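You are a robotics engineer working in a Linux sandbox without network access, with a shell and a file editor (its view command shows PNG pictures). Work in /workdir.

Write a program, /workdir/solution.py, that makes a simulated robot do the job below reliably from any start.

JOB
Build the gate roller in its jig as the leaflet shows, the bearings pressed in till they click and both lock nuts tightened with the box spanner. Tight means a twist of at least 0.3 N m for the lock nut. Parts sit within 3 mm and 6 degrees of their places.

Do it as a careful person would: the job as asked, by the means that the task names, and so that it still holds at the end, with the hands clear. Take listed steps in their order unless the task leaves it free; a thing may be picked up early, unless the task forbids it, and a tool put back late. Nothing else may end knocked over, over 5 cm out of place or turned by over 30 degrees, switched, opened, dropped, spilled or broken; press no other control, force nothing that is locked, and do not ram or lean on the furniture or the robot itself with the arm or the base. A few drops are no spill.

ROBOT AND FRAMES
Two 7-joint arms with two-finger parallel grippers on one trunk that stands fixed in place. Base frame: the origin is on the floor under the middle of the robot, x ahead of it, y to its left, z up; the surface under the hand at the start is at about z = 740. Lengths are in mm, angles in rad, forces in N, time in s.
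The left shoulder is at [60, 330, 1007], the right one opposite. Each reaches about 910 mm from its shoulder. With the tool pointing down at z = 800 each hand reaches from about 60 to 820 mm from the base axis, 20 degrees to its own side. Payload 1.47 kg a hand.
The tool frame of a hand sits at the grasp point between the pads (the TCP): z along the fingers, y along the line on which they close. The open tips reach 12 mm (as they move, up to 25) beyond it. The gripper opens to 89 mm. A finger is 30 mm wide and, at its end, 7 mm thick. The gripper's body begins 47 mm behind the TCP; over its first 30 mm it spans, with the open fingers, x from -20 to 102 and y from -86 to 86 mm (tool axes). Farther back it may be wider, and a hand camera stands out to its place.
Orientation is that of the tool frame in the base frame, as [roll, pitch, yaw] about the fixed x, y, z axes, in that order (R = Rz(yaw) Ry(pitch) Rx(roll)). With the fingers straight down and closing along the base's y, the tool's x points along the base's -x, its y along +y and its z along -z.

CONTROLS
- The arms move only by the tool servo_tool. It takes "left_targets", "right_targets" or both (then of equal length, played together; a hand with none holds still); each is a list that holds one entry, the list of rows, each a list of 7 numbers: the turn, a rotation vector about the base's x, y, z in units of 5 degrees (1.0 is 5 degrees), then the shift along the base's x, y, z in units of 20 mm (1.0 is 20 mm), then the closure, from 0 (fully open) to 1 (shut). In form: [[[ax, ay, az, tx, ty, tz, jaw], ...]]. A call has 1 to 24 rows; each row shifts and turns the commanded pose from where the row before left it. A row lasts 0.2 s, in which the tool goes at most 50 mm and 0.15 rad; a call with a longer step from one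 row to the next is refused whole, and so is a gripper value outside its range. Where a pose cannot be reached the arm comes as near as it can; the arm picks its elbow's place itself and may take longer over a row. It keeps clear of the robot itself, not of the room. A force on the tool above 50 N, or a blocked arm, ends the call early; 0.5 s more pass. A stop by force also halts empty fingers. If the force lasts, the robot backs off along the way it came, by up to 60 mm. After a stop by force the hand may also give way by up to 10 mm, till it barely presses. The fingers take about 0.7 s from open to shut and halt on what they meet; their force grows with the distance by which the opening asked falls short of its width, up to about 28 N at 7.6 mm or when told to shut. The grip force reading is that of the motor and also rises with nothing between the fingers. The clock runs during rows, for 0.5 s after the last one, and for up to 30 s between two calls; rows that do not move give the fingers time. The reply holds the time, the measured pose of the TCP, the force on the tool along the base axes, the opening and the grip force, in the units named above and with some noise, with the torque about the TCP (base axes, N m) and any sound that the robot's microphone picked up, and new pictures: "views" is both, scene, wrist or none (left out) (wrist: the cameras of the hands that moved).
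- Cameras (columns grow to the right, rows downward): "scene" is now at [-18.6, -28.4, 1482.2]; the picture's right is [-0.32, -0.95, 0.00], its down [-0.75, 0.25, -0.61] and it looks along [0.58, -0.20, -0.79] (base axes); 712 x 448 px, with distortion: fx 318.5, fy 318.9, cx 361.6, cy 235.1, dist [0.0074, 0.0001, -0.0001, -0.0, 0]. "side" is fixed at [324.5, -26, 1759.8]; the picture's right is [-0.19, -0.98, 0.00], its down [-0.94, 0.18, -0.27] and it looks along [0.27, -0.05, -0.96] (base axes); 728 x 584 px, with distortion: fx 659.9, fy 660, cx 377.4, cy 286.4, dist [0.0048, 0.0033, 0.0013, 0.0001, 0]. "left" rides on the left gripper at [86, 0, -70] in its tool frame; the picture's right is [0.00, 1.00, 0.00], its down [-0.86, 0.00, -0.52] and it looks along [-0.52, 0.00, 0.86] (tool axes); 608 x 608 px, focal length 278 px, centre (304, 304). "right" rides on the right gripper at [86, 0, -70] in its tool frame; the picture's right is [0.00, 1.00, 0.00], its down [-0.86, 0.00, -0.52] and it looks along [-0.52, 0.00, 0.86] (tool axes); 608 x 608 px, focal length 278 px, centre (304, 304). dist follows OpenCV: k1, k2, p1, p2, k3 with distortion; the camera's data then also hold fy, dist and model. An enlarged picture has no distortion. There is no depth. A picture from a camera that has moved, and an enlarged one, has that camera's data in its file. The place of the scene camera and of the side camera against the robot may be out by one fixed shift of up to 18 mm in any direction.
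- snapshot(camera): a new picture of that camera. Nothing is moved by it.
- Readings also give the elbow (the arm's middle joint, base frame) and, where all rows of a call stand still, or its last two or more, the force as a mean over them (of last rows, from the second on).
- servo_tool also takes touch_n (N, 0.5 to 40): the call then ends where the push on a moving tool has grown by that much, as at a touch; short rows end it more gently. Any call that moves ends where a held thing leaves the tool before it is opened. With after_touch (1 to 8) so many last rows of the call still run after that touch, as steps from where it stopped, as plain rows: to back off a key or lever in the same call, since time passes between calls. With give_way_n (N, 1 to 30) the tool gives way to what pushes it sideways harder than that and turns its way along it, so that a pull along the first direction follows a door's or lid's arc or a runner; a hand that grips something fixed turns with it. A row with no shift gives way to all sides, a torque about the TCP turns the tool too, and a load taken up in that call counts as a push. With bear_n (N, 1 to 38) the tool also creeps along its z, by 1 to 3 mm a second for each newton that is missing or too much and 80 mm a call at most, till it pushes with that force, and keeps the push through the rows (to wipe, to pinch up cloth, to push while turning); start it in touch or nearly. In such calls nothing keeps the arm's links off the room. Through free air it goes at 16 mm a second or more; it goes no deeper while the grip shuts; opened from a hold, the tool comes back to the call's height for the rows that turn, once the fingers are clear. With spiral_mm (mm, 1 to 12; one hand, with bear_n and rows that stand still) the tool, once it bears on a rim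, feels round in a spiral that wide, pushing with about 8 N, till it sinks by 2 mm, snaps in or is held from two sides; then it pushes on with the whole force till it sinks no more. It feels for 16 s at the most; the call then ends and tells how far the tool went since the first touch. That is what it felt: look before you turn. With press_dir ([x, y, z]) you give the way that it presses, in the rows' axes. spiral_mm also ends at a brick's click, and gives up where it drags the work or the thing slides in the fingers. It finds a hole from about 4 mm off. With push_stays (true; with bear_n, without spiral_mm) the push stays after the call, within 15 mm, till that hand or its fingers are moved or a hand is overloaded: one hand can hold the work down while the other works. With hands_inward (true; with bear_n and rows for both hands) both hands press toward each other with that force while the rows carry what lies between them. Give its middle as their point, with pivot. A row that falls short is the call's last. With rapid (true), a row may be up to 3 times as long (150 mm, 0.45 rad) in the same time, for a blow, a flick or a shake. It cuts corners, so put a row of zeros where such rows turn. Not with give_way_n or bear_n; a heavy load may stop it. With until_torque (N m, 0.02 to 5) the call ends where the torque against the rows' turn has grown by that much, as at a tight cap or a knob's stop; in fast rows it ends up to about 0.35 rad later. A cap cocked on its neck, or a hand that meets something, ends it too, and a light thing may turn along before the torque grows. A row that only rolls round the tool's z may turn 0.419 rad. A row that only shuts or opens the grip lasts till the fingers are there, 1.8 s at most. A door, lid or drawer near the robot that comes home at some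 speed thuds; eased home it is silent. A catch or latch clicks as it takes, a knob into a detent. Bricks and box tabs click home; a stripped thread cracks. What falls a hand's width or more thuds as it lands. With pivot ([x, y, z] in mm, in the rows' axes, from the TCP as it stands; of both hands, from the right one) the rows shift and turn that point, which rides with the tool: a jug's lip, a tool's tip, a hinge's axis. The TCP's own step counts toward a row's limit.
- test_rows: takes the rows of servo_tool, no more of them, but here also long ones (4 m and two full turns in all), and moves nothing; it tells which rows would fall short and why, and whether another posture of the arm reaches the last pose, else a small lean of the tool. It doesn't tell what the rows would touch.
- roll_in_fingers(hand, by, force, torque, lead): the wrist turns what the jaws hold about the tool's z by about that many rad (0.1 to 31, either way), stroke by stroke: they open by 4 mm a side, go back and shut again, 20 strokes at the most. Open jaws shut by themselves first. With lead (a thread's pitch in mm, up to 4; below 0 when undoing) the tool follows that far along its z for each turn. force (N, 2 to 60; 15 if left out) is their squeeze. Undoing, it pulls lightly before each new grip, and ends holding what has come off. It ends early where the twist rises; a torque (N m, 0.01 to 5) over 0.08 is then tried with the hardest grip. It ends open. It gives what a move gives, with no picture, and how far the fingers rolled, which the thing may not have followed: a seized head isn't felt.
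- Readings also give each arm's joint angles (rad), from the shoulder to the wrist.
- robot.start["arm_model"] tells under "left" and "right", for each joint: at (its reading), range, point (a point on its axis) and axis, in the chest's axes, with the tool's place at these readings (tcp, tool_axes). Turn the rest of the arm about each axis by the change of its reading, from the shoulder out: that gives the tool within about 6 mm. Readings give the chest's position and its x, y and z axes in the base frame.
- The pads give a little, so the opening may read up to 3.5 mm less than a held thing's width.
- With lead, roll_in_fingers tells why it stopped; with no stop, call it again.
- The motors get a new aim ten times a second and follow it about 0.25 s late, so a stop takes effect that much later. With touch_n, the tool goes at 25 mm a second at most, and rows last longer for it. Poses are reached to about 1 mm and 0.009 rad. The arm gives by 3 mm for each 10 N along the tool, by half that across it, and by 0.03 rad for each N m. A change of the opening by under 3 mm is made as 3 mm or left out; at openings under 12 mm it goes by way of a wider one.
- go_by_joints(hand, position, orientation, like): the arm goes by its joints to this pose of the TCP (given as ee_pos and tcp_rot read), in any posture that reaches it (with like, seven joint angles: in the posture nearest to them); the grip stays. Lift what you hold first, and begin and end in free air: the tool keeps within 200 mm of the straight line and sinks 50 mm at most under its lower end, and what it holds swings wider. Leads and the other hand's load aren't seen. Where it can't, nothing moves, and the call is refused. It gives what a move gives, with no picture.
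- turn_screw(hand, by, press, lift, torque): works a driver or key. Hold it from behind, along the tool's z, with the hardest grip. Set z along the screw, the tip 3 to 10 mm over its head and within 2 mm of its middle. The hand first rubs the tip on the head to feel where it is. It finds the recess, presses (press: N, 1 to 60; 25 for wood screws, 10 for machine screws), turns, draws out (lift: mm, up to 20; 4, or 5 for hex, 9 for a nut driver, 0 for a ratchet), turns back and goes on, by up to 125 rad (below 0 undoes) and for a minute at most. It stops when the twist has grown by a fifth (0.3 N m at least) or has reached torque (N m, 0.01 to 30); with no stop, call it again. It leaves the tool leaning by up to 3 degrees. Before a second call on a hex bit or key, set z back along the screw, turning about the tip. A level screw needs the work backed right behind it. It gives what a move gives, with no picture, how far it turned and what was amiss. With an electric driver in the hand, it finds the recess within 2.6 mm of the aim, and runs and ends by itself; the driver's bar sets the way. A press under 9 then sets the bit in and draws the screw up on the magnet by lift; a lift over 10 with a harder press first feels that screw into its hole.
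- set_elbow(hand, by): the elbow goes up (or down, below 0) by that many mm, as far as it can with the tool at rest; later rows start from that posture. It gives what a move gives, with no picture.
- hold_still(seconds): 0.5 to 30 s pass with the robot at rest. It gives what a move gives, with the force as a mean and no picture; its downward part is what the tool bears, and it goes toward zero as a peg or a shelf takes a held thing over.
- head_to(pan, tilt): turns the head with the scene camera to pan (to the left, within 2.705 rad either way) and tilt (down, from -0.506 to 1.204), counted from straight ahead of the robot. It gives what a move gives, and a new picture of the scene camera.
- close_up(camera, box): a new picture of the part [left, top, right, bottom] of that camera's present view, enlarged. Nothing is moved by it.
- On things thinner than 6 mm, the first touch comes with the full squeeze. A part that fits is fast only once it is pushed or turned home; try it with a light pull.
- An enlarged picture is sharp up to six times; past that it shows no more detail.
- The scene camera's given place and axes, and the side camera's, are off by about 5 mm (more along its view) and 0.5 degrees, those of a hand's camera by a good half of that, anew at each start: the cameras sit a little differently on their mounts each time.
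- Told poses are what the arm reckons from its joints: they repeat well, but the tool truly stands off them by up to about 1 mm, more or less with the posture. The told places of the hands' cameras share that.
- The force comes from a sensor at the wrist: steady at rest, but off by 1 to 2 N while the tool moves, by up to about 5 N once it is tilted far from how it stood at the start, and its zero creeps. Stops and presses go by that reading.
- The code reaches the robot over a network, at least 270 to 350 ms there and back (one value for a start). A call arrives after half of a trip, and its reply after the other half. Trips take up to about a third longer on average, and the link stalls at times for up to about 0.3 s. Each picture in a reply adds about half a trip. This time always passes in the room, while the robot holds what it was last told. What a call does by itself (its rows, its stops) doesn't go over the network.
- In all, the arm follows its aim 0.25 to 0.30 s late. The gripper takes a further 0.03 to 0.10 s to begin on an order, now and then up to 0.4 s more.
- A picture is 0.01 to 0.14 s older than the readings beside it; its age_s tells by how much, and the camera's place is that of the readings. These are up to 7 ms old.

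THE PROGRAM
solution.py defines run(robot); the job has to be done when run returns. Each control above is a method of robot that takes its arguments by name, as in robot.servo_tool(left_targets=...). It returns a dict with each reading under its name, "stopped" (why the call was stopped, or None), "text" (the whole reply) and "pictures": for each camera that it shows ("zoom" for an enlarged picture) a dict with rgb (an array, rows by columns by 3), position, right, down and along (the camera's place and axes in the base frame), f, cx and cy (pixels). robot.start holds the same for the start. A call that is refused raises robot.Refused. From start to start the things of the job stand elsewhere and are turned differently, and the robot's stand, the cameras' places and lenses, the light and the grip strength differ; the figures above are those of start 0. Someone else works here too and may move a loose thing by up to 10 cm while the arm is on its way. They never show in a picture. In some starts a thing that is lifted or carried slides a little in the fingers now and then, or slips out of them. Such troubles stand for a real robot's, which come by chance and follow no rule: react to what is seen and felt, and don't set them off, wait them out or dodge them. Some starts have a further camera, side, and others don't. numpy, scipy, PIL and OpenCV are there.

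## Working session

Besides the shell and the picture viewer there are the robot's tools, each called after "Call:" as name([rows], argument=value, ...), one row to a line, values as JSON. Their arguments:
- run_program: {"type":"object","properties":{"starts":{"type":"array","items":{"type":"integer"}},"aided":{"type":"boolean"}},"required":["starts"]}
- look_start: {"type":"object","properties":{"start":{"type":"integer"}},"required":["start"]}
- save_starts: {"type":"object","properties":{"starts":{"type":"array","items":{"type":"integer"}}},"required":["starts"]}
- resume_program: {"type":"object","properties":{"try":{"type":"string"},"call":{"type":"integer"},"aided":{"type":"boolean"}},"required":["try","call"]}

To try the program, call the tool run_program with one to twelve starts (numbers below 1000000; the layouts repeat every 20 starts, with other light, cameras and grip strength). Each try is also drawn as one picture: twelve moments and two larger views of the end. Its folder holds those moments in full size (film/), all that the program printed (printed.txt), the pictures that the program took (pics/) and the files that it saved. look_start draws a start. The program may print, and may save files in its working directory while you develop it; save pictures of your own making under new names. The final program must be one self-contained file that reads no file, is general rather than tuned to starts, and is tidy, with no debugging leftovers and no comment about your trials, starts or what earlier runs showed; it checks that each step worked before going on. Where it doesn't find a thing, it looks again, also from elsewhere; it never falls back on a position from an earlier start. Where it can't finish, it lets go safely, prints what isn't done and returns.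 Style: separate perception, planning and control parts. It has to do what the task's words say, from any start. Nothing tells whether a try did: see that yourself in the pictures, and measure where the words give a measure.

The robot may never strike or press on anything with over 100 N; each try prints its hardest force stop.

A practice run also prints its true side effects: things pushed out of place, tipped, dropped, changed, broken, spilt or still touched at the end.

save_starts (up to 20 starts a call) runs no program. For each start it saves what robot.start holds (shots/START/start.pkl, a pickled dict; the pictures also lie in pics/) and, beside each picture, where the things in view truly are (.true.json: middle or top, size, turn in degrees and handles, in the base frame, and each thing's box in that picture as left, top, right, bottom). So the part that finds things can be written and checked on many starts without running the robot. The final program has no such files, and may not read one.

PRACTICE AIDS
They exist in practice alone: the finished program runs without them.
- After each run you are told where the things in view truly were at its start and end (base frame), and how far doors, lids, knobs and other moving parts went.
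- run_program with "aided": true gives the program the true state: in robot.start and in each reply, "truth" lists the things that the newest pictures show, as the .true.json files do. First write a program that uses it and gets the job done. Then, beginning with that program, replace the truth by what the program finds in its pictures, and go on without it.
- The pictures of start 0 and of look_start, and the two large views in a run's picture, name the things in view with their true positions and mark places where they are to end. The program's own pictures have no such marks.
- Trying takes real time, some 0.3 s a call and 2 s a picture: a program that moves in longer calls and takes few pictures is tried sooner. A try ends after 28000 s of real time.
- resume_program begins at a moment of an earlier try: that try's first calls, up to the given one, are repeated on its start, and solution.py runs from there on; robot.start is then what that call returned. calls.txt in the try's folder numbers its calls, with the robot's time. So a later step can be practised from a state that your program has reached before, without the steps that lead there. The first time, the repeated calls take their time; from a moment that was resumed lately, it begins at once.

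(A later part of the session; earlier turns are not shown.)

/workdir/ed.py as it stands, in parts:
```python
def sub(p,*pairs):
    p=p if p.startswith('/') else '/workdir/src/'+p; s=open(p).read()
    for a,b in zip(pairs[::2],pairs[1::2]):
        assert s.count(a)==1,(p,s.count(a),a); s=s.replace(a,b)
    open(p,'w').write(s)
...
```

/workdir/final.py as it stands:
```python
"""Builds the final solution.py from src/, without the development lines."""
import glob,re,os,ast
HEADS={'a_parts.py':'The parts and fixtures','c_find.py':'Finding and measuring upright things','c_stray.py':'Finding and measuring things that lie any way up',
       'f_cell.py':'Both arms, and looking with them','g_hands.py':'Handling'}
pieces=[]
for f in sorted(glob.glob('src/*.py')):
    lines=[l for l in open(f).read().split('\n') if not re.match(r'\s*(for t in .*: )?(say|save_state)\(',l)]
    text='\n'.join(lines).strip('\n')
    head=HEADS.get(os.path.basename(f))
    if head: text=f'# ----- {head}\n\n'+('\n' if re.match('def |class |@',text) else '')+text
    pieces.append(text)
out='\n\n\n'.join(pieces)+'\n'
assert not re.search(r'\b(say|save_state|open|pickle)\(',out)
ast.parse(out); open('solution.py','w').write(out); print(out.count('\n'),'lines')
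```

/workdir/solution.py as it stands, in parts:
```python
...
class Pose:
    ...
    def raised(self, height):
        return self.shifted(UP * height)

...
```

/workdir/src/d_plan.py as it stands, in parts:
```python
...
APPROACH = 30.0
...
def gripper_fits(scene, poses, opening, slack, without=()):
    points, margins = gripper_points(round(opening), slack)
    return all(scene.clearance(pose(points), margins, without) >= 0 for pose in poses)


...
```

```bash
cd /workdir && awk 'length>130 {print FILENAME": "FNR": "$0}' src/*.py && grep -n -A2 'reaches(side, start.raised(APPROACH), end.raised(APPROACH))' src/d_plan.py; ls runs | tail -5; wc -l solution.py
```

```text
src/d_plan.py: 446:             if (reaches(side, start.raised(APPROACH), end.raised(APPROACH)) and gripper_fits(scene, [start, start.raised(15)], 0, 1.0)
446:            if (reaches(side, start.raised(APPROACH), end.raised(APPROACH)) and gripper_fits(scene, [start, start.raised(15)], 0, 1.0)
447-                    and gripper_fits(scene, between(start, end, 10.0), 0, 1.0, [thing])):
448-                return start, end
035_start266
035_start267
035_start268
035_start269
035_start271
2220 solution.py
```

```bash
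cd /workdir && sed -n 1930,2220p solution.py
```

```text
PRESS_LEAN, PRESS_OPENING, MOST_PRESS = 0.35, 13.0, 43.0
LEFT_FOR_SPANNER = 2.2
STROKE = 2.6
TIGHTENING_TORQUE, ENOUGH_TORQUE = 0.85, 0.45


class Job:
    def __init__(self, robot):
        self.cell = Cell(robot)
        self.scene, self.lookout, self.handler = self.cell.scene, Lookout(self.cell), Handler(self.cell)
        self.setbacks = (Trouble, robot.Refused)
        self.to_do = [*(f"build in the {kind.name}" for kind in [PLATE, *(seat.kind for seat in seats_on(None))]),
                      "tighten the first lock nut", "tighten the second lock nut", "put the spanner back", "check the work"]

    def persist(self, step, *arguments):
        """Repeats a step until it gives a result, freeing the hands after each setback."""
        for _ in range(MOST_MOVES):
            try:
                result = step(*arguments)
                if result:
                    return result
            except self.setbacks as setback:
                print(f"Setback: {setback}")
                self.free_hands()
        raise GivenUp("several attempts did not help")

    def tick_off(self, step, *arguments):
        result = self.persist(step, *arguments)
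        self.to_do.pop(0)
        return result

    def free_hands(self):
        for _ in range(3):
            try:
                return self.handler.recover()
            except self.setbacks as setback:
                print(f"Setback: {setback}")

    def sides_for(self, thing):
        return sorted(SIGNS, key=lambda side: side != nearest_side(thing.pose.p))

    # ----- parts

    def make_handy(self, thing):
        """Sets a thing that no one grip brings to its seat down where, and how, it is easier to take."""
        grip = grip_for_bench(self.scene, thing, self.sides_for(thing))
        if grip is None:
            self.handler.shove(thing)
        else:
            self.handler.set_aside(self.handler.pick(thing, grip))

    def bring(self, thing, seat):
        grip = grip_for_seat(self.scene, thing, seat, self.sides_for(thing), square=thing.kind is NUT)
        if grip is None:
            self.make_handy(thing)
        elif thing.kind is NUT:
            self.start_nut(self.handler.pick(thing, grip), seat, grip.goal)
        else:
            self.handler.put(self.handler.pick(thing, grip), seat, grip.goal)

    def ease_down(self, thing, seat):
        """A part that hangs above its seat is led on down, since pulling at it could lift the whole work."""
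        thing.pose = Pose.level(thing.pose.p, thing.pose.yaw)
        below = Seat(thing.kind, None, thing.pose.raised(-seat.height_of(thing)), seat.short, 2 * np.pi, short=seat.short)
        grip = grip_for_seat(self.scene, thing, below, self.sides_for(thing))
        if grip is None:
            raise Trouble(f"there is no way to take the {thing.kind.name}")
        self.handler.push_down(thing, grip)

    def build_in(self, seat):
        """One move toward a filled seat; gives the part once it is seen to sit there."""
        thing = self.lookout.locate(seat.kind)
        height = seat.height_of(thing)
        if height is None or height < -4.0:
            self.bring(thing, seat)
        elif seat.kind is NUT and height > LEFT_FOR_SPANNER + 1.5:
            self.run_nut_down(thing, height)
        elif seat.kind is not NUT and height > seat.short + 2.5:
            self.ease_down(thing, seat)
        elif seat.kind is BEARING and not any(self.press_bearing(seat, thing) for _ in range(2)):
            self.turn_bearing_over(seat, thing)
        else:
            self.cell.sounds.clear()
            self.scene.loose.remove(thing)
            self.scene.built.append(Thing(thing.kind, Pose.level([*thing.pose.p[:2], seat.pose.p[2]], thing.pose.yaw)))
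            return self.scene.built[-1]
        return None

    # ----- bearings

    def press_bearing(self, seat, bearing):
        """Presses with the corners of the leaning finger tips, so that none bears on the wheel; tells whether it clicked."""
        arm = self.cell.use(nearest_side(bearing.pose.p))
        axes = tool_axes(bearing_from_shoulder(arm.side, bearing.pose.p), PRESS_LEAN)
        home = Pose([*bearing.pose.p[:2], seat.pose.p[2]] - axes @ [-FINGER_HALF_WIDTH, 0, tip_reach(PRESS_OPENING)], axes)
        arm.open_to(PRESS_OPENING)
        self.cell.travel(arm, home.raised(34))
        arm.settle(home.raised(34))
        unloaded, pushed = arm.force, np.zeros(3)
        self.walk_in(arm, home)
        while not self.cell.has_heard_click() and (arm.force - unloaded)[2] < MOST_PRESS and pushed[2] > -50:
            step = np.array([*0.25 * (arm.force - unloaded)[:2], -3.0 if (arm.force - unloaded)[2] < 25 else -1.5])
            pushed = np.zeros(3) if arm.nudge(step) else pushed + step
            if not pushed.any():
                break
        arm.nudge(-pushed, rows=4)
        arm.move(home.raised(38), pace=10.0)
        return self.cell.has_heard_click()

    @staticmethod
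    def walk_in(arm, home):
        """Gets the finger tips down on a bearing that lies square in its wheel. A cocked one is tapped in by its edges."""
        ahead = turn(UP * home.yaw) @ [8.0, 0, 0]
        for touch in (6, 10, 16, 16):
            arm.feel((home.raised(11), 3.0), (home.raised(-4), 1.0), touch=4)
            if arm.pose.p[2] - home.p[2] > 12:
                raise Trouble("the fingers do not get down to the bearing")
            if arm.pose.p[2] - home.p[2] < 3.2:
                return
            for spot in (home.shifted(ahead), home.shifted(-ahead)):
                arm.move(arm.pose.raised(3), spot.raised(12), pace=5.0)
                arm.feel((spot.raised(-10), 1.0), touch=touch)
            arm.move(arm.pose.raised(3), home.raised(13), pace=5.0)
        raise Trouble("the bearing sticks on its way into the wheel")

    def lay_out(self, kind, face):
        """One move toward a ring that lies on the bench with the face on top that now looks the given way; gives the ring."""
        ring = self.lookout.locate(kind)
        if ring.pose.R[:, 2] @ face < 0:
            ring.pose *= kind.turned_over
        self.make_handy(ring)
        return self.scene.loose[0]

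    def turn_bearing_over(self, seat, bearing):
        """A bearing clicks only one way up, and both its faces look alike. One that sank in silently is got out and turned over.

        Its wheel is lowered over a pile of two spacers, which lifts the bearing out, and then goes back on the axle.
        """
        wheel_seat = next(each for each in seats_on(seat.anchor) if each.kind is WHEEL and each.pose.is_near(seat.pose, 5, np.pi))
        wheel = next(each for each in self.scene.built if each.kind is WHEEL and each.pose.is_near(seat.pose, 20, np.pi))
        self.scene.loose.remove(bearing)
        spot = Pose(bare_spots(self.scene, nearest_side(wheel.pose.p), WHEEL.radius)[0])
        lower = self.persist(self.build_in, Seat(SPACER, None, spot.raised(SPACER.height), 0.0, 0.0))
        upper = self.persist(self.build_in, Seat(SPACER, lower, Pose(UP * SPACER.height), 0.0, 0.0, SPACER.edges))
        self.scene.loosen(wheel)
        wheel = self.persist(self.build_in, Seat(WHEEL, upper, Pose(), WHEEL.height, 0.0, SPACER.edges))
        self.scene.loose.insert(0, Thing(BEARING, wheel.pose.raised(BEARING.height)))
        on_its_rim = self.persist(self.lay_out, BEARING, -UP)
        self.persist(self.lay_out, BEARING, on_its_rim.pose.R[:, 2])
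        self.scene.loosen(wheel)
        self.persist(self.build_in, wheel_seat)
        self.scene.loosen(upper)
        self.persist(self.lay_out, SPACER, UP)
        self.scene.loosen(lower)

    # ----- nuts

    def start_nut(self, arm, seat, goal):
        """Sets a nut on its axle and gives it a first turn."""
        if self.handler.slide_in(arm, seat, goal) > 2.0:
            raise Trouble("the nut does not sit on its axle")
        arm.call("roll_in_fingers", hand=arm.side, by=2 * np.pi, force=15, lead=THREAD_PITCH)
        self.handler.let_go(arm, HOVER)

    def run_nut_down(self, nut, height):
        """Turns a nut on with the fingers, stopping well before it bears on the cover."""
        arm = self.cell.use(nearest_side(nut.pose.p))
        hold = Pose([0, 0, tip_reach(17) - 8.0], tool_axes(0))
        taking = min((pose * hold for pose in same_poses(Pose.level(nut.pose.p, nut.pose.yaw), NUT.period)),
                     key=lambda pose: awkwardness(arm.side, pose))
        arm.open_to(26)
        self.cell.travel(arm, taking.raised(18))
        arm.settle(taking.raised(18))
        if arm.feel((taking, 2.0), (taking, 2.0), touch=5):
            raise Trouble("the fingers do not get round the nut")
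        angle = 2 * np.pi * (height - LEFT_FOR_SPANNER) / THREAD_PITCH
        arm.call("roll_in_fingers", hand=arm.side, by=min(angle, 25.0), force=15, lead=THREAD_PITCH)
        arm.move(arm.pose.raised(HOVER), pace=10.0)

    def socket_seat(self, seat, nut):
        """The spanner's place on a nut: its handle across two flats, its socket just clear of the cover."""
        height = seat.pose.p[2] - NUT.height + SPANNER.height + 1.5
        return Seat(SPANNER, None, Pose.level([*nut.pose.p[:2], height], nut.pose.yaw + np.pi / 6), 12.0, NUT.period)

    def spanner_for(self, seat):
        """One move toward an arm that holds the spanner and reaches a seat with it; gives that arm once there is one."""
        def turns_freely(side):
            return stretch(side, Pose(seat.pose.p, tool_axes(0)).raised(36)) <= MOST_STRETCH

        arm = self.cell.holder()
        if arm is not None:
            return arm if turns_freely(arm.side) else self.handler.set_aside(arm)
        spanner = self.lookout.locate(SPANNER)
        grip = grip_for_seat(self.scene, spanner, seat,
                             [side for side in self.sides_for(spanner) if turns_freely(side)], square=True)
        return self.handler.pick(spanner, grip) if grip else self.make_handy(spanner)

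    def tighten(self, seat, nut):
        """One move toward a tight nut, mostly a stroke of the spanner; tells whether the nut is tight."""
        arm = self.spanner_for(self.socket_seat(seat, nut))
        if arm is None:
            return False

        def wound_back(socket):
            return min(same_poses(socket.pose, socket.period),
                       key=lambda goal: abs(wrist_turn(arm.side, goal * arm.load.pose.inverse()) - STROKE + 0.4))

        over = (wound_back(self.socket_seat(seat, nut)) * arm.load.pose.inverse()).raised(HOVER)
        self.cell.travel(arm, sight_pose(self.scene, arm.side, over, arm.opening, arm.load, nut.pose(NUT.edges.points[::8])))
        seen = measure(NUT, [arm.close_up(nut.pose.p, 22)], nut.pose.p)
        if seen is None or seat.height_of(seen) is None:
            raise Trouble("the nut does not show on its axle")
        nut.pose = Pose.level([*seen.pose.p[:2], nut.pose.p[2]], seen.pose.yaw)
        socket = self.socket_seat(seat, nut)
        if self.handler.slide_in(arm, socket, wound_back(socket), beyond=0.0) > 2.5:
            raise Trouble("the spanner does not go over the nut")
        is_tight = self.stroke(arm, nut)
        if arm.feel((arm.pose.raised(HOVER), 4.0), touch=12):
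            raise Trouble("the spanner does not come off the nut")
        return is_tight

    @staticmethod
    def stroke(arm, nut):
        """Turns the spanner on a nut as far as the wrist goes or till the nut is tight; tells whether it is."""
        start, unloaded, opening = nut.pose.inverse() * arm.pose, arm.torque[2], arm.opening
        poses = [turned(nut.pose, -angle) * start for angle in np.arange(0.07, arm.wrist + STROKE, 0.07)]
        if not arm.send(arm.steps((pose, 10.0) for pose in poses), until_torque=0.15):
            arm.rest()
        for step in range(50):
            twist, pries_jaws = arm.torque[2] - unloaded, arm.opening > opening + 1.2
            is_tight = twist >= (ENOUGH_TORQUE if pries_jaws else TIGHTENING_TORQUE)
            if is_tight or arm.wrist < -MOST_WRIST_TURN or (step > 3 and twist < 0.1):
                break
            arm.nudge(spin=-0.045, pivot=[*(nut.pose.p - arm.pose.p)[:2].tolist(), 0.0])
        for _ in range(10):
            arm.nudge(spin=0.03)
            if arm.torque[2] - unloaded < 0.04:
                break
        return is_tight

    def put_spanner_back(self, seat):
        """One move toward the spanner on its stand; tells whether it is seen there."""
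        if self.cell.holder() is None:
            height = seat.height_of(self.lookout.locate(SPANNER))
            if height is not None and abs(height) < 4.0:
                return True
        arm = self.spanner_for(seat)
        if arm is not None:
            self.handler.put(arm, seat, min(same_poses(seat.pose, seat.period),
                                            key=lambda goal: awkwardness(arm.side, goal * arm.load.pose.inverse())))
        return False

    # ----- the whole

    def check(self, seats):
        """Tells whether both nuts are seen down on the cover, over the jig's holes; then all under them is in place too."""
        jig = self.scene.fixtures[JIG].pose
        for seat in seats:
            nut = self.lookout.look_from_above(Thing(NUT, seat.pose))
            if nut is None or not nut.pose.is_near(jig * PLATE_IN_JIG * seat.local, 4.0, np.pi):
                raise Trouble("a lock nut does not show in its place")
        return True

    def do(self):
        self.cell.unfold()
        jig = self.persist(self.lookout.survey)
        seats = seats_on(self.tick_off(self.build_in, Seat(PLATE, jig, PLATE_IN_JIG, 8.0, 2 * np.pi, JIG.edges)))
        parts = {seat: self.tick_off(self.build_in, seat) for seat in seats}
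        nut_seats = [seat for seat in seats if seat.kind is NUT]
        for seat in nut_seats:
            self.tick_off(self.tighten, seat, parts[seat])
        self.tick_off(self.put_spanner_back, Seat(SPANNER, self.scene.fixtures[SPANNER_STAND], Pose(UP * SPANNER.height),
                                                  PEG_HEIGHT, np.pi, SPANNER_STAND.edges))
        self.tick_off(self.check, nut_seats)

    def withdraw(self):
        """Leaves both hands empty and parked."""
        if self.cell.holder() is not None:
            self.handler.recover()
        self.cell.use(None)
        return True


def run(robot):
    job = Job(robot)
    for stage in (job.do, functools.partial(job.persist, job.withdraw)):
        try:
            stage()
        except (GivenUp, *job.setbacks) as setback:
            print(f"Stopped: {setback}.")
    print(f"Not done: {', '.join(job.to_do)}." if job.to_do else "The gate roller is built and both lock nuts are tight.")
```

```bash
cd /workdir && python3 - <<'EOF'
from ed import sub
sub('d_plan.py',"end.raised(APPROACH)) and gripper_fits(scene, [start, start.raised(15)], 0, 1.0)","end.raised(APPROACH))\n                    and gripper_fits(scene, [start, start.raised(15)], 0, 1.0)")
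EOF
python3 final.py && awk 'length>130' solution.py | wc -l && python3 -c "import solution; print('ok')" && md5sum solution.py && cp solution.py /workdir/dev/solution_final_candidate.py
```

```text
2221 lines
0
ok
93657c0f03698f06300a45dd8343e71e  solution.py
```

Call:
run_program(starts=[272,273,274,275,276,277,278,279,280,281,282,283])

```text
start 272: the program ran to its end; ended at 1550 s after 621 calls; force stops 0; side effects: none; picture: runs/036_start272/film.png
truly, at the start (base frame, mm): axle plate middle [500.0, 99.0, 766.0], turned -111.0 degrees; stem block middle [756.0, 64.0, 754.0], turned -170.0 degrees; cover plate middle [761.0, 290.0, 766.0], turned -90.0 degrees; grooved wheel middle [514.0, -303.0, 749.0], turned -68.0 degrees; brass spacer middle [452.0, -61.0, 744.0], turned -59.0 degrees; brass spacer middle [528.0, -81.0, 744.0], turned 117.0 degrees; grooved wheel middle [457.0, -165.0, 749.0], turned 29.0 degrees; brass spacer middle [560.0, 19.0, 744.0], turned -83.0 degrees; brass spacer middle [544.0, -186.0, 744.0], turned 60.0 degrees; ball bearing middle [611.0, -363.0, 744.0], turned 53.0 degrees; lock nut middle [772.0, -165.0, 760.0], turned -90.0 degrees; ball bearing middle [775.0, -39.0, 744.0], turned -120.0 degrees; lock nut middle [770.0, -200.0, 764.0], turned -90.0 degrees
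truly, at the end (base frame, mm): axle plate middle [630.0, 50.0, 787.0], turned -91.0 degrees; stem block middle [612.0, 50.0, 785.0], turned -90.0 degrees; cover plate middle [630.0, 49.0, 801.0], turned -91.0 degrees; grooved wheel middle [644.0, 5.0, 780.0], turned -24.0 degrees; brass spacer middle [644.0, 4.0, 775.0], turned -58.0 degrees; brass spacer middle [644.0, 5.0, 793.0], turned 116.0 degrees; grooved wheel middle [645.0, 95.0, 780.0], turned 44.0 degrees; brass spacer middle [645.0, 95.0, 793.0], turned -114.0 degrees; brass spacer middle [645.0, 95.0, 775.0], turned 97.0 degrees; ball bearing middle [645.0, 95.0, 784.0], turned 82.0 degrees; lock nut middle [644.0, 4.0, 807.0], turned 163.0 degrees; ball bearing middle [644.0, 5.0, 784.0], turned -77.0 degrees; lock nut middle [644.0, 94.0, 808.0], turned -62.0 degrees; box spanner middle [601.0, 441.0, 808.0], turned 0.0 degrees
The gate roller is built and both lock nuts are tight.

start 273: the program ran to its end; ended at 1834 s after 747 calls; force stops 0; side effects: none; picture: runs/036_start273/film.png
truly, at the start (base frame, mm): axle plate middle [487.0, 227.0, 766.0], turned -94.0 degrees; stem block middle [850.0, 106.0, 754.0], turned -13.0 degrees; cover plate middle [761.0, 190.0, 766.0], turned -90.0 degrees; grooved wheel middle [759.0, -33.0, 749.0], turned -30.0 degrees; brass spacer middle [792.0, -112.0, 744.0], turned 154.0 degrees; brass spacer middle [649.0, -307.0, 744.0], turned 51.0 degrees; grooved wheel middle [718.0, -506.0, 749.0], turned 39.0 degrees; brass spacer middle [602.0, -289.0, 744.0], turned 103.0 degrees; brass spacer middle [478.0, 8.0, 744.0], turned -120.0 degrees; ball bearing middle [710.0, -188.0, 744.0], turned 121.0 degrees; lock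 nut middle [770.0, -250.0, 764.0], turned -90.0 degrees; ball bearing middle [380.0, -140.0, 744.0], turned 72.0 degrees; lock nut middle [769.0, -286.0, 760.0], turned -89.0 degrees; box spanner middle [600.0, 340.0, 808.0], turned 0.0 degrees
truly, at the end (base frame, mm): axle plate middle [630.0, -50.0, 787.0], turned -91.0 degrees; stem block middle [612.0, -50.0, 785.0], turned -90.0 degrees; cover plate middle [630.0, -50.0, 801.0], turned -90.0 degrees; grooved wheel middle [644.0, -95.0, 780.0], turned -1.0 degrees; brass spacer middle [644.0, -5.0, 775.0], turned 169.0 degrees; brass spacer middle [644.0, -95.0, 793.0], turned 71.0 degrees; grooved wheel middle [645.0, -5.0, 780.0], turned -1.0 degrees; brass spacer middle [644.0, -96.0, 775.0], turned 118.0 degrees; brass spacer middle [644.0, -5.0, 793.0], turned -104.0 degrees; ball bearing middle [645.0, -5.0, 784.0], turned 135.0 degrees; lock nut middle [644.0, -95.0, 807.0], turned -167.0 degrees; ball bearing middle [644.0, -95.0, 784.0], turned 61.0 degrees; lock nut middle [644.0, -5.0, 808.0], turned -62.0 degrees; box spanner middle [600.0, 340.0, 808.0], turned 0.0 degrees
Setback: the grooved wheel is no longer where it was
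Setback: the right arm was stopped: stopped in row 20 (right hand): the held thing left the tool; the commanded pose is now the measured one
Setback: the grooved wheel has slipped
Setback: the left arm was stopped: stopped in row 10 (left hand): the held thing left the tool; the commanded pose is now the measured one
The gate roller is built and both lock nuts are tight.

start 274: the program ran to its end; ended at 1678 s after 664 calls; force stops 0; side effects: none; picture: runs/036_start274/film.png
truly, at the start (base frame, mm): axle plate middle [728.0, 52.0, 769.0], turned -84.0 degrees; stem block middle [383.0, 170.0, 754.0], turned 12.0 degrees; cover plate middle [709.0, 237.0, 766.0], turned -88.0 degrees; grooved wheel middle [643.0, -255.0, 749.0], turned 98.0 degrees; brass spacer middle [799.0, -18.0, 744.0], turned 15.0 degrees; grooved wheel middle [572.0, -356.0, 749.0], turned -46.0 degrees; brass spacer middle [573.0, -225.0, 744.0], turned -111.0 degrees; brass spacer middle [423.0, -94.0, 744.0], turned 44.0 degrees; ball bearing middle [433.0, -18.0, 744.0], turned -152.0 degrees; lock nut middle [707.0, -215.0, 756.0], turned -88.0 degrees; ball bearing middle [733.0, -57.0, 744.0], turned 84.0 degrees; lock nut middle [720.0, -250.0, 764.0], turned -90.0 degrees; box spanner middle [550.0, 390.0, 808.0], turned 0.0 degrees
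truly, at the end (base frame, mm): axle plate middle [580.0, 0.0, 787.0], turned -91.0 degrees; stem block middle [562.0, 0.0, 785.0], turned -90.0 degrees; cover plate middle [580.0, 0.0, 801.0], turned -90.0 degrees; grooved wheel middle [594.0, -45.0, 780.0], turned 142.0 degrees; brass spacer middle [594.0, -45.0, 793.0], turned 67.0 degrees; brass spacer middle [595.0, 44.0, 775.0], turned 8.0 degrees; grooved wheel middle [595.0, 45.0, 780.0], turned -16.0 degrees; brass spacer middle [594.0, -46.0, 775.0], turned -94.0 degrees; brass spacer middle [595.0, 45.0, 793.0], turned 73.0 degrees; ball bearing middle [595.0, 45.0, 784.0], turned -166.0 degrees; lock nut middle [594.0, 45.0, 808.0], turned -63.0 degrees; ball bearing middle [594.0, -45.0, 784.0], turned 100.0 degrees; lock nut middle [594.0, -45.0, 807.0], turned -166.0 degrees; box spanner middle [550.0, 391.0, 808.0], turned 0.0 degrees
Setback: the right arm was stopped: stopped in row 10 (right hand): the held thing left the tool; the commanded pose is now the measured one
Setback: the left arm was stopped: stopped in row 7 (left hand): the held thing left the tool; the commanded pose is now the measured one
The gate roller is built and both lock nuts are tight.

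start 275: the program ran to its end; ended at 1662 s after 654 calls; force stops 0; side effects: none; picture: runs/036_start275/film.png
truly, at the start (base frame, mm): axle plate middle [722.0, 125.0, 766.0], turned -91.0 degrees; stem block middle [398.0, 329.0, 754.0], turned 100.0 degrees; cover plate middle [709.0, 386.0, 766.0], turned -94.0 degrees; grooved wheel middle [424.0, 165.0, 749.0], turned -19.0 degrees; brass spacer middle [740.0, -320.0, 744.0], turned 15.0 degrees; brass spacer middle [839.0, -48.0, 744.0], turned 128.0 degrees; grooved wheel middle [502.0, -175.0, 749.0], turned 45.0 degrees; brass spacer middle [827.0, -132.0, 744.0], turned 27.0 degrees; brass spacer middle [641.0, -226.0, 744.0], turned -151.0 degrees; ball bearing middle [580.0, -24.0, 744.0], turned -130.0 degrees; lock nut middle [720.0, -50.0, 764.0], turned -90.0 degrees; ball bearing middle [656.0, -128.0, 744.0], turned 11.0 degrees; lock nut middle [720.0, -100.0, 764.0], turned -90.0 degrees; box spanner middle [550.0, 540.0, 808.0], turned 0.0 degrees
truly, at the end (base frame, mm): axle plate middle [580.0, 150.0, 787.0], turned -91.0 degrees; stem block middle [562.0, 150.0, 785.0], turned -90.0 degrees; cover plate middle [580.0, 150.0, 801.0], turned -90.0 degrees; grooved wheel middle [595.0, 195.0, 780.0], turned -34.0 degrees; brass spacer middle [594.0, 195.0, 775.0], turned 68.0 degrees; brass spacer middle [594.0, 105.0, 775.0], turned -174.0 degrees; grooved wheel middle [594.0, 105.0, 780.0], turned 74.0 degrees; brass spacer middle [594.0, 195.0, 793.0], turned 64.0 degrees; brass spacer middle [594.0, 105.0, 793.0], turned -113.0 degrees; ball bearing middle [594.0, 105.0, 784.0], turned -119.0 degrees; lock nut middle [594.0, 105.0, 807.0],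 turned -151.0 degrees; ball bearing middle [595.0, 195.0, 784.0], turned 43.0 degrees; lock nut middle [594.0, 195.0, 808.0], turned -63.0 degrees; box spanner middle [550.0, 540.0, 808.0], turned 0.0 degrees
Setback: the ball bearing is no longer where it was
The gate roller is built and both lock nuts are tight.

start 276: the program ran to its end; ended at 1758 s after 681 calls; force stops 0; side effects: none; picture: runs/036_start276/film.png
truly, at the start (base frame, mm): axle plate middle [460.0, 51.0, 770.0], turned 170.0 degrees; stem block middle [456.0, 325.0, 754.0], turned 26.0 degrees; cover plate middle [711.0, 290.0, 766.0], turned -90.0 degrees; grooved wheel middle [484.0, -102.0, 749.0], turned 57.0 degrees; brass spacer middle [741.0, -22.0, 744.0], turned -40.0 degrees; brass spacer middle [592.0, -154.0, 744.0], turned 109.0 degrees; grooved wheel middle [709.0, 109.0, 749.0], turned 164.0 degrees; brass spacer middle [698.0, -76.0, 744.0], turned 128.0 degrees; brass spacer middle [797.0, -323.0, 744.0], turned 156.0 degrees; ball bearing middle [512.0, -216.0, 744.0], turned 2.0 degrees; lock nut middle [720.0, -150.0, 764.0], turned -90.0 degrees; ball bearing middle [680.0, -401.0, 744.0], turned 43.0 degrees; lock nut middle [721.0, -185.0, 760.0], turned -97.0 degrees
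truly, at the end (base frame, mm): axle plate middle [580.0, 50.0, 787.0], turned -91.0 degrees; stem block middle [562.0, 50.0, 785.0], turned -91.0 degrees; cover plate middle [580.0, 49.0, 801.0], turned -90.0 degrees; grooved wheel middle [594.0, 4.0, 780.0], turned 67.0 degrees; brass spacer middle [594.0, 4.0, 793.0], turned -39.0 degrees; brass spacer middle [594.0, 4.0, 775.0], turned 132.0 degrees; grooved wheel middle [595.0, 95.0, 780.0], turned 134.0 degrees; brass spacer middle [595.0, 94.0, 793.0], turned 157.0 degrees; brass spacer middle [595.0, 94.0, 775.0], turned -23.0 degrees; ball bearing middle [594.0, 4.0, 784.0], turned 8.0 degrees; lock nut middle [594.0, 4.0, 807.0], turned -151.0 degrees; ball bearing middle [595.0, 95.0, 784.0], turned 90.0 degrees; lock nut middle [594.0, 94.0, 808.0], turned -63.0 degrees; box spanner middle [551.0, 441.0, 808.0], turned 0.0 degrees
Setback: the right arm was stopped: stopped in row 6 (right hand): the held thing left the tool; the commanded pose is now the measured one
Setback: the right arm was stopped: stopped in row 5 (right hand): the held thing left the tool; the commanded pose is now the measured one
Setback: the left arm was stopped: stopped in row 8 (left hand): the held thing left the tool; the commanded pose is now the measured one
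The gate roller is built and both lock nuts are tight.

start 277: the program ran to its end; ended at 1750 s after 703 calls; force stops 0; side effects: none; picture: runs/036_start277/film.png
truly, at the start (base frame, mm): axle plate middle [727.0, 153.0, 766.0], turned -107.0 degrees; stem block middle [833.0, 259.0, 754.0], turned -3.0 degrees; cover plate middle [687.0, 339.0, 766.0], turned -86.0 degrees; grooved wheel middle [592.0, -58.0, 749.0], turned -86.0 degrees; brass spacer middle [411.0, 115.0, 744.0], turned -180.0 degrees; brass spacer middle [678.0, 19.0, 744.0], turned -175.0 degrees; grooved wheel middle [747.0, 38.0, 749.0], turned -161.0 degrees; brass spacer middle [661.0, 164.0, 744.0], turned 167.0 degrees; brass spacer middle [453.0, -24.0, 744.0], turned -135.0 degrees; ball bearing middle [452.0, -126.0, 744.0], turned 74.0 degrees; lock nut middle [720.0, -100.0, 764.0], turned -90.0 degrees; ball bearing middle [456.0, -188.0, 744.0], turned -79.0 degrees; lock nut middle [720.0, -150.0, 764.0], turned -90.0 degrees; box spanner middle [550.0, 490.0, 808.0], turned 0.0 degrees
truly, at the end (base frame, mm): axle plate middle [580.0, 100.0, 787.0], turned -91.0 degrees; stem block middle [562.0, 100.0, 785.0], turned 90.0 degrees; cover plate middle [580.0, 100.0, 801.0], turned -90.0 degrees; grooved wheel middle [594.0, 54.0, 780.0], turned -87.0 degrees; brass spacer middle [594.0, 144.0, 775.0], turned -166.0 degrees; brass spacer middle [594.0, 144.0, 793.0], turned -161.0 degrees; grooved wheel middle [595.0, 145.0, 780.0], turned -151.0 degrees; brass spacer middle [594.0, 54.0, 775.0], turned 152.0 degrees; brass spacer middle [594.0, 55.0, 793.0], turned -151.0 degrees; ball bearing middle [594.0, 54.0, 784.0], turned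 74.0 degrees; lock nut middle [594.0, 54.0, 807.0], turned -152.0 degrees; ball bearing middle [595.0, 145.0, 784.0], turned -51.0 degrees; lock nut middle [594.0, 144.0, 808.0], turned -48.0 degrees; box spanner middle [550.0, 489.0, 808.0], turned -180.0 degrees
Setback: the left arm was stopped: stopped in row 12 (left hand): the held thing left the tool; the commanded pose is now the measured one
Setback: the left arm was stopped: stopped in row 6 (left hand): the held thing left the tool; the commanded pose is now the measured one
Setback: the left arm was stopped: stopped in row 24 (left hand): the held thing left the tool; the commanded pose is now the measured one
The gate roller is built and both lock nuts are tight.

start 278: the program ran to its end; ended at 1664 s after 653 calls; force stops 0; side effects: none; picture: runs/036_start278/film.png
truly, at the start (base frame, mm): axle plate middle [494.0, 295.0, 766.0], turned -12.0 degrees; stem block middle [720.0, 44.0, 754.0], turned -120.0 degrees; cover plate middle [712.0, 337.0, 766.0], turned -90.0 degrees; grooved wheel middle [533.0, -345.0, 749.0], turned -51.0 degrees; brass spacer middle [506.0, -44.0, 744.0], turned -67.0 degrees; brass spacer middle [664.0, -230.0, 744.0], turned 62.0 degrees; grooved wheel middle [400.0, -92.0, 749.0], turned -136.0 degrees; brass spacer middle [668.0, -184.0, 744.0], turned -18.0 degrees; brass spacer middle [782.0, -229.0, 744.0], turned 55.0 degrees; ball bearing middle [496.0, -168.0, 744.0], turned 50.0 degrees; lock nut middle [720.0, -100.0, 764.0], turned -90.0 degrees; ball bearing middle [634.0, -75.0, 744.0], turned 161.0 degrees; lock nut middle [722.0, -135.0, 760.0], turned -92.0 degrees; box spanner middle [550.0, 490.0, 808.0], turned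 0.0 degrees
truly, at the end (base frame, mm): axle plate middle [580.0, 100.0, 787.0], turned -91.0 degrees; stem block middle [562.0, 100.0, 785.0], turned -90.0 degrees; cover plate middle [580.0, 100.0, 801.0], turned -90.0 degrees; grooved wheel middle [594.0, 55.0, 780.0], turned -6.0 degrees; brass spacer middle [593.0, 56.0, 793.0], turned -68.0 degrees; brass spacer middle [593.0, 56.0, 775.0], turned 77.0 degrees; grooved wheel middle [594.0, 145.0, 780.0], turned -120.0 degrees; brass spacer middle [594.0, 145.0, 793.0], turned 14.0 degrees; brass spacer middle [594.0, 145.0, 775.0], turned 84.0 degrees; ball bearing middle [594.0, 145.0, 784.0], turned 84.0 degrees; lock nut middle [594.0, 145.0, 808.0], turned -144.0 degrees; ball bearing middle [594.0, 55.0, 784.0], turned 165.0 degrees; lock nut middle [594.0, 55.0, 807.0], turned 165.0 degrees; box spanner middle [550.0, 491.0, 808.0], turned 0.0 degrees
Setback: the left arm was stopped: stopped in row 10 (left hand): the held thing left the tool; the commanded pose is now the measured one
The gate roller is built and both lock nuts are tight.

start 279: the program ran to its end; ended at 1505 s after 601 calls; force stops 0; side effects: none; picture: runs/036_start279/film.png
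truly, at the start (base frame, mm): axle plate middle [653.0, 57.0, 770.0], turned -90.0 degrees; stem block middle [387.0, 11.0, 754.0], turned -128.0 degrees; cover plate middle [711.0, 340.0, 766.0], turned -90.0 degrees; grooved wheel middle [660.0, -59.0, 749.0], turned 61.0 degrees; brass spacer middle [493.0, 7.0, 744.0], turned -38.0 degrees; brass spacer middle [450.0, 133.0, 744.0], turned -65.0 degrees; grooved wheel middle [629.0, -224.0, 749.0], turned 12.0 degrees; brass spacer middle [726.0, -287.0, 744.0], turned 11.0 degrees; brass spacer middle [492.0, -267.0, 744.0], turned -16.0 degrees; ball bearing middle [457.0, -88.0, 744.0], turned 150.0 degrees; lock nut middle [720.0, -100.0, 764.0], turned -90.0 degrees; ball bearing middle [797.0, -223.0, 744.0], turned -167.0 degrees; lock nut middle [719.0, -151.0, 764.0], turned -95.0 degrees
truly, at the end (base frame, mm): axle plate middle [580.0, 100.0, 787.0], turned -91.0 degrees; stem block middle [562.0, 101.0, 785.0], turned -90.0 degrees; cover plate middle [580.0, 100.0, 801.0], turned -90.0 degrees; grooved wheel middle [594.0, 55.0, 780.0], turned 90.0 degrees; brass spacer middle [595.0, 145.0, 793.0], turned -24.0 degrees; brass spacer middle [594.0, 145.0, 775.0], turned -50.0 degrees; grooved wheel middle [595.0, 145.0, 780.0], turned 56.0 degrees; brass spacer middle [594.0, 55.0, 775.0], turned 41.0 degrees; brass spacer middle [594.0, 55.0, 793.0], turned -1.0 degrees; ball bearing middle [594.0, 55.0, 784.0], turned 149.0 degrees; lock nut middle [594.0, 55.0, 807.0], turned -158.0 degrees; ball bearing middle [595.0, 145.0, 784.0], turned -139.0 degrees; lock nut middle [594.0, 145.0, 808.0], turned -48.0 degrees; box spanner middle [550.0, 491.0, 808.0], turned 0.0 degrees
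The gate roller is built and both lock nuts are tight.

start 280: the program ran to its end; ended at 1762 s after 711 calls; force stops 0; side effects: none; picture: runs/036_start280/film.png
truly, at the start (base frame, mm): axle plate middle [522.0, 20.0, 780.0], turned -40.0 degrees; stem block middle [546.0, 145.0, 754.0], turned -76.0 degrees; cover plate middle [725.0, 240.0, 766.0], turned -91.0 degrees; grooved wheel middle [537.0, -4.0, 749.0], turned 123.0 degrees; brass spacer middle [679.0, -312.0, 744.0], turned -115.0 degrees; brass spacer middle [592.0, -400.0, 744.0], turned 17.0 degrees; grooved wheel middle [738.0, -101.0, 749.0], turned -93.0 degrees; brass spacer middle [826.0, -99.0, 744.0], turned -172.0 degrees; brass spacer middle [629.0, -191.0, 744.0], turned -102.0 degrees; ball bearing middle [487.0, -314.0, 744.0], turned 168.0 degrees; lock nut middle [764.0, -215.0, 760.0], turned -95.0 degrees; ball bearing middle [536.0, -194.0, 744.0], turned 123.0 degrees; lock nut middle [770.0, -250.0, 764.0], turned -90.0 degrees; box spanner middle [600.0, 390.0, 808.0], turned 0.0 degrees
truly, at the end (base frame, mm): axle plate middle [630.0, 0.0, 787.0], turned -91.0 degrees; stem block middle [612.0, 0.0, 785.0], turned -90.0 degrees; cover plate middle [630.0, -1.0, 801.0], turned -90.0 degrees; grooved wheel middle [643.0, -46.0, 780.0], turned 166.0 degrees; brass spacer middle [645.0, 45.0, 793.0], turned -83.0 degrees; brass spacer middle [645.0, 44.0, 775.0], turned 52.0 degrees; grooved wheel middle [644.0, 44.0, 780.0], turned -79.0 degrees; brass spacer middle [644.0, -46.0, 775.0], turned -160.0 degrees; brass spacer middle [644.0, -45.0, 793.0], turned -82.0 degrees; ball bearing middle [643.0, -46.0, 784.0], turned -157.0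 degrees; lock nut middle [644.0, 44.0, 808.0], turned -17.0 degrees; ball bearing middle [644.0, 44.0, 784.0], turned 135.0 degrees; lock nut middle [644.0, -46.0, 807.0], turned -134.0 degrees; box spanner middle [599.0, 389.0, 808.0], turned 0.0 degrees
The gate roller is built and both lock nuts are tight.

start 281: the program ran to its end; ended at 2243 s after 942 calls; force stops 0; side effects: none; picture: runs/036_start281/film.png
truly, at the start (base frame, mm): axle plate middle [662.0, 48.0, 770.0], turned -97.0 degrees; stem block middle [483.0, 407.0, 754.0], turned 21.0 degrees; cover plate middle [706.0, 337.0, 766.0], turned -90.0 degrees; grooved wheel middle [789.0, -211.0, 749.0], turned 112.0 degrees; brass spacer middle [486.0, 210.0, 744.0], turned -4.0 degrees; brass spacer middle [540.0, -86.0, 744.0], turned 148.0 degrees; grooved wheel middle [760.0, 108.0, 749.0], turned 152.0 degrees; brass spacer middle [367.0, 88.0, 744.0], turned -174.0 degrees; brass spacer middle [613.0, -232.0, 744.0], turned -51.0 degrees; ball bearing middle [425.0, -81.0, 744.0], turned 14.0 degrees; lock nut middle [732.0, -117.0, 756.0], turned -95.0 degrees; ball bearing middle [536.0, -257.0, 744.0], turned 142.0 degrees; lock nut middle [720.0, -150.0, 764.0], turned -90.0 degrees
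truly, at the end (base frame, mm): axle plate middle [580.0, 100.0, 787.0], turned -91.0 degrees; stem block middle [562.0, 101.0, 785.0], turned -90.0 degrees; cover plate middle [580.0, 100.0, 801.0], turned -90.0 degrees; grooved wheel middle [595.0, 145.0, 780.0], turned 160.0 degrees; brass spacer middle [594.0, 55.0, 793.0], turned -39.0 degrees; brass spacer middle [595.0, 146.0, 793.0], turned -173.0 degrees; grooved wheel middle [594.0, 55.0, 780.0], turned 120.0 degrees; brass spacer middle [594.0, 56.0, 775.0], turned -169.0 degrees; brass spacer middle [595.0, 146.0, 775.0], turned -22.0 degrees; ball bearing middle [594.0, 55.0, 784.0], turned -52.0 degrees; lock nut middle [594.0, 55.0, 807.0], turned -149.0 degrees; ball bearing middle [595.0, 145.0, 784.0], turned 173.0 degrees; lock nut middle [594.0, 145.0, 808.0], turned -49.0 degrees; box spanner middle [550.0, 491.0, 808.0], turned 0.0 degrees
Setback: the left arm was stopped: stopped in row 12 (left hand): the held thing left the tool; the commanded pose is now the measured one
Setback: the grooved wheel has slipped
Setback: the ball bearing has slipped
Setback: the right arm was stopped: stopped in row 10 (right hand): the held thing left the tool; the commanded pose is now the measured one
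Setback: the right arm was stopped: stopped in row 7 (right hand): the held thing left the tool; the commanded pose is now the measured one
The gate roller is built and both lock nuts are tight.

start 282: the program ran to its end; ended at 1524 s after 620 calls; force stops 0; side effects: none; picture: runs/036_start282/film.png
truly, at the start (base frame, mm): axle plate middle [618.0, 390.0, 785.0], turned -90.0 degrees; stem block middle [444.0, 347.0, 754.0], turned -44.0 degrees; cover plate middle [709.0, 388.0, 766.0], turned -90.0 degrees; grooved wheel middle [458.0, 254.0, 749.0], turned 114.0 degrees; brass spacer middle [582.0, -44.0, 744.0], turned 44.0 degrees; brass spacer middle [614.0, -100.0, 744.0], turned 128.0 degrees; grooved wheel middle [499.0, -230.0, 749.0], turned 155.0 degrees; brass spacer middle [478.0, 46.0, 744.0], turned -62.0 degrees; brass spacer middle [651.0, -30.0, 744.0], turned -116.0 degrees; ball bearing middle [365.0, 142.0, 744.0], turned 137.0 degrees; lock nut middle [720.0, -50.0, 764.0], turned -90.0 degrees; ball bearing middle [632.0, -194.0, 744.0], turned 147.0 degrees; lock nut middle [728.0, -84.0, 756.0], turned -87.0 degrees; box spanner middle [550.0, 540.0, 808.0], turned 0.0 degrees
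truly, at the end (base frame, mm): axle plate middle [580.0, 150.0, 787.0], turned -91.0 degrees; stem block middle [562.0, 150.0, 785.0], turned -91.0 degrees; cover plate middle [580.0, 150.0, 801.0], turned -90.0 degrees; grooved wheel middle [594.0, 105.0, 780.0], turned 98.0 degrees; brass spacer middle [595.0, 195.0, 793.0], turned 51.0 degrees; brass spacer middle [594.0, 105.0, 775.0], turned 157.0 degrees; grooved wheel middle [595.0, 195.0, 780.0], turned 154.0 degrees; brass spacer middle [595.0, 195.0, 775.0], turned -47.0 degrees; brass spacer middle [594.0, 105.0, 793.0], turned -103.0 degrees; ball bearing middle [594.0, 105.0, 784.0], turned 134.0 degrees; lock nut middle [594.0, 105.0, 807.0], turned -150.0 degrees; ball bearing middle [595.0, 195.0, 784.0], turned -178.0 degrees; lock nut middle [594.0, 195.0, 808.0], turned -108.0 degrees; box spanner middle [551.0, 540.0, 808.0], turned 0.0 degrees
Setback: the left arm was stopped: stopped in row 6 (left hand): the held thing left the tool; the commanded pose is now the measured one
The gate roller is built and both lock nuts are tight.

start 283: the program ran to its end; ended at 1714 s after 674 calls; force stops 0; side effects: none; picture: runs/036_start283/film.png
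truly, at the start (base frame, mm): axle plate middle [545.0, -21.0, 766.0], turned 89.0 degrees; stem block middle [557.0, 193.0, 754.0], turned -164.0 degrees; cover plate middle [743.0, 242.0, 766.0], turned -92.0 degrees; grooved wheel middle [790.0, 1.0, 749.0], turned -65.0 degrees; brass spacer middle [633.0, -317.0, 744.0], turned -155.0 degrees; brass spacer middle [456.0, -58.0, 744.0], turned -86.0 degrees; grooved wheel middle [875.0, -276.0, 749.0], turned -173.0 degrees; brass spacer middle [489.0, -87.0, 744.0], turned -145.0 degrees; brass spacer middle [704.0, -250.0, 744.0], turned -10.0 degrees; ball bearing middle [582.0, -485.0, 744.0], turned 50.0 degrees; lock nut middle [770.0, -200.0, 764.0], turned -92.0 degrees; ball bearing middle [458.0, -333.0, 744.0], turned -104.0 degrees; lock nut middle [774.0, -234.0, 760.0], turned -88.0 degrees; box spanner middle [600.0, 390.0, 808.0], turned 0.0 degrees
truly, at the end (base frame, mm): axle plate middle [630.0, 0.0, 787.0], turned -91.0 degrees; stem block middle [612.0, 0.0, 785.0], turned -91.0 degrees; cover plate middle [630.0, 0.0, 801.0], turned -90.0 degrees; grooved wheel middle [645.0, 45.0, 780.0], turned -66.0 degrees; brass spacer middle [643.0, -45.0, 793.0], turned -127.0 degrees; brass spacer middle [645.0, 45.0, 793.0], turned -85.0 degrees; grooved wheel middle [643.0, -45.0, 780.0], turned -129.0 degrees; brass spacer middle [643.0, -45.0, 775.0], turned -117.0 degrees; brass spacer middle [644.0, 45.0, 775.0], turned 17.0 degrees; ball bearing middle [645.0, 45.0, 784.0], turned 96.0 degrees; lock nut middle [644.0, 45.0, 808.0], turned -18.0 degrees; ball bearing middle [643.0, -45.0, 784.0], turned -74.0 degrees; lock nut middle [644.0, -45.0, 807.0], turned 161.0 degrees;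 box spanner middle [600.0, 390.0, 808.0], turned 0.0 degrees
The gate roller is built and both lock nuts are tight.
```

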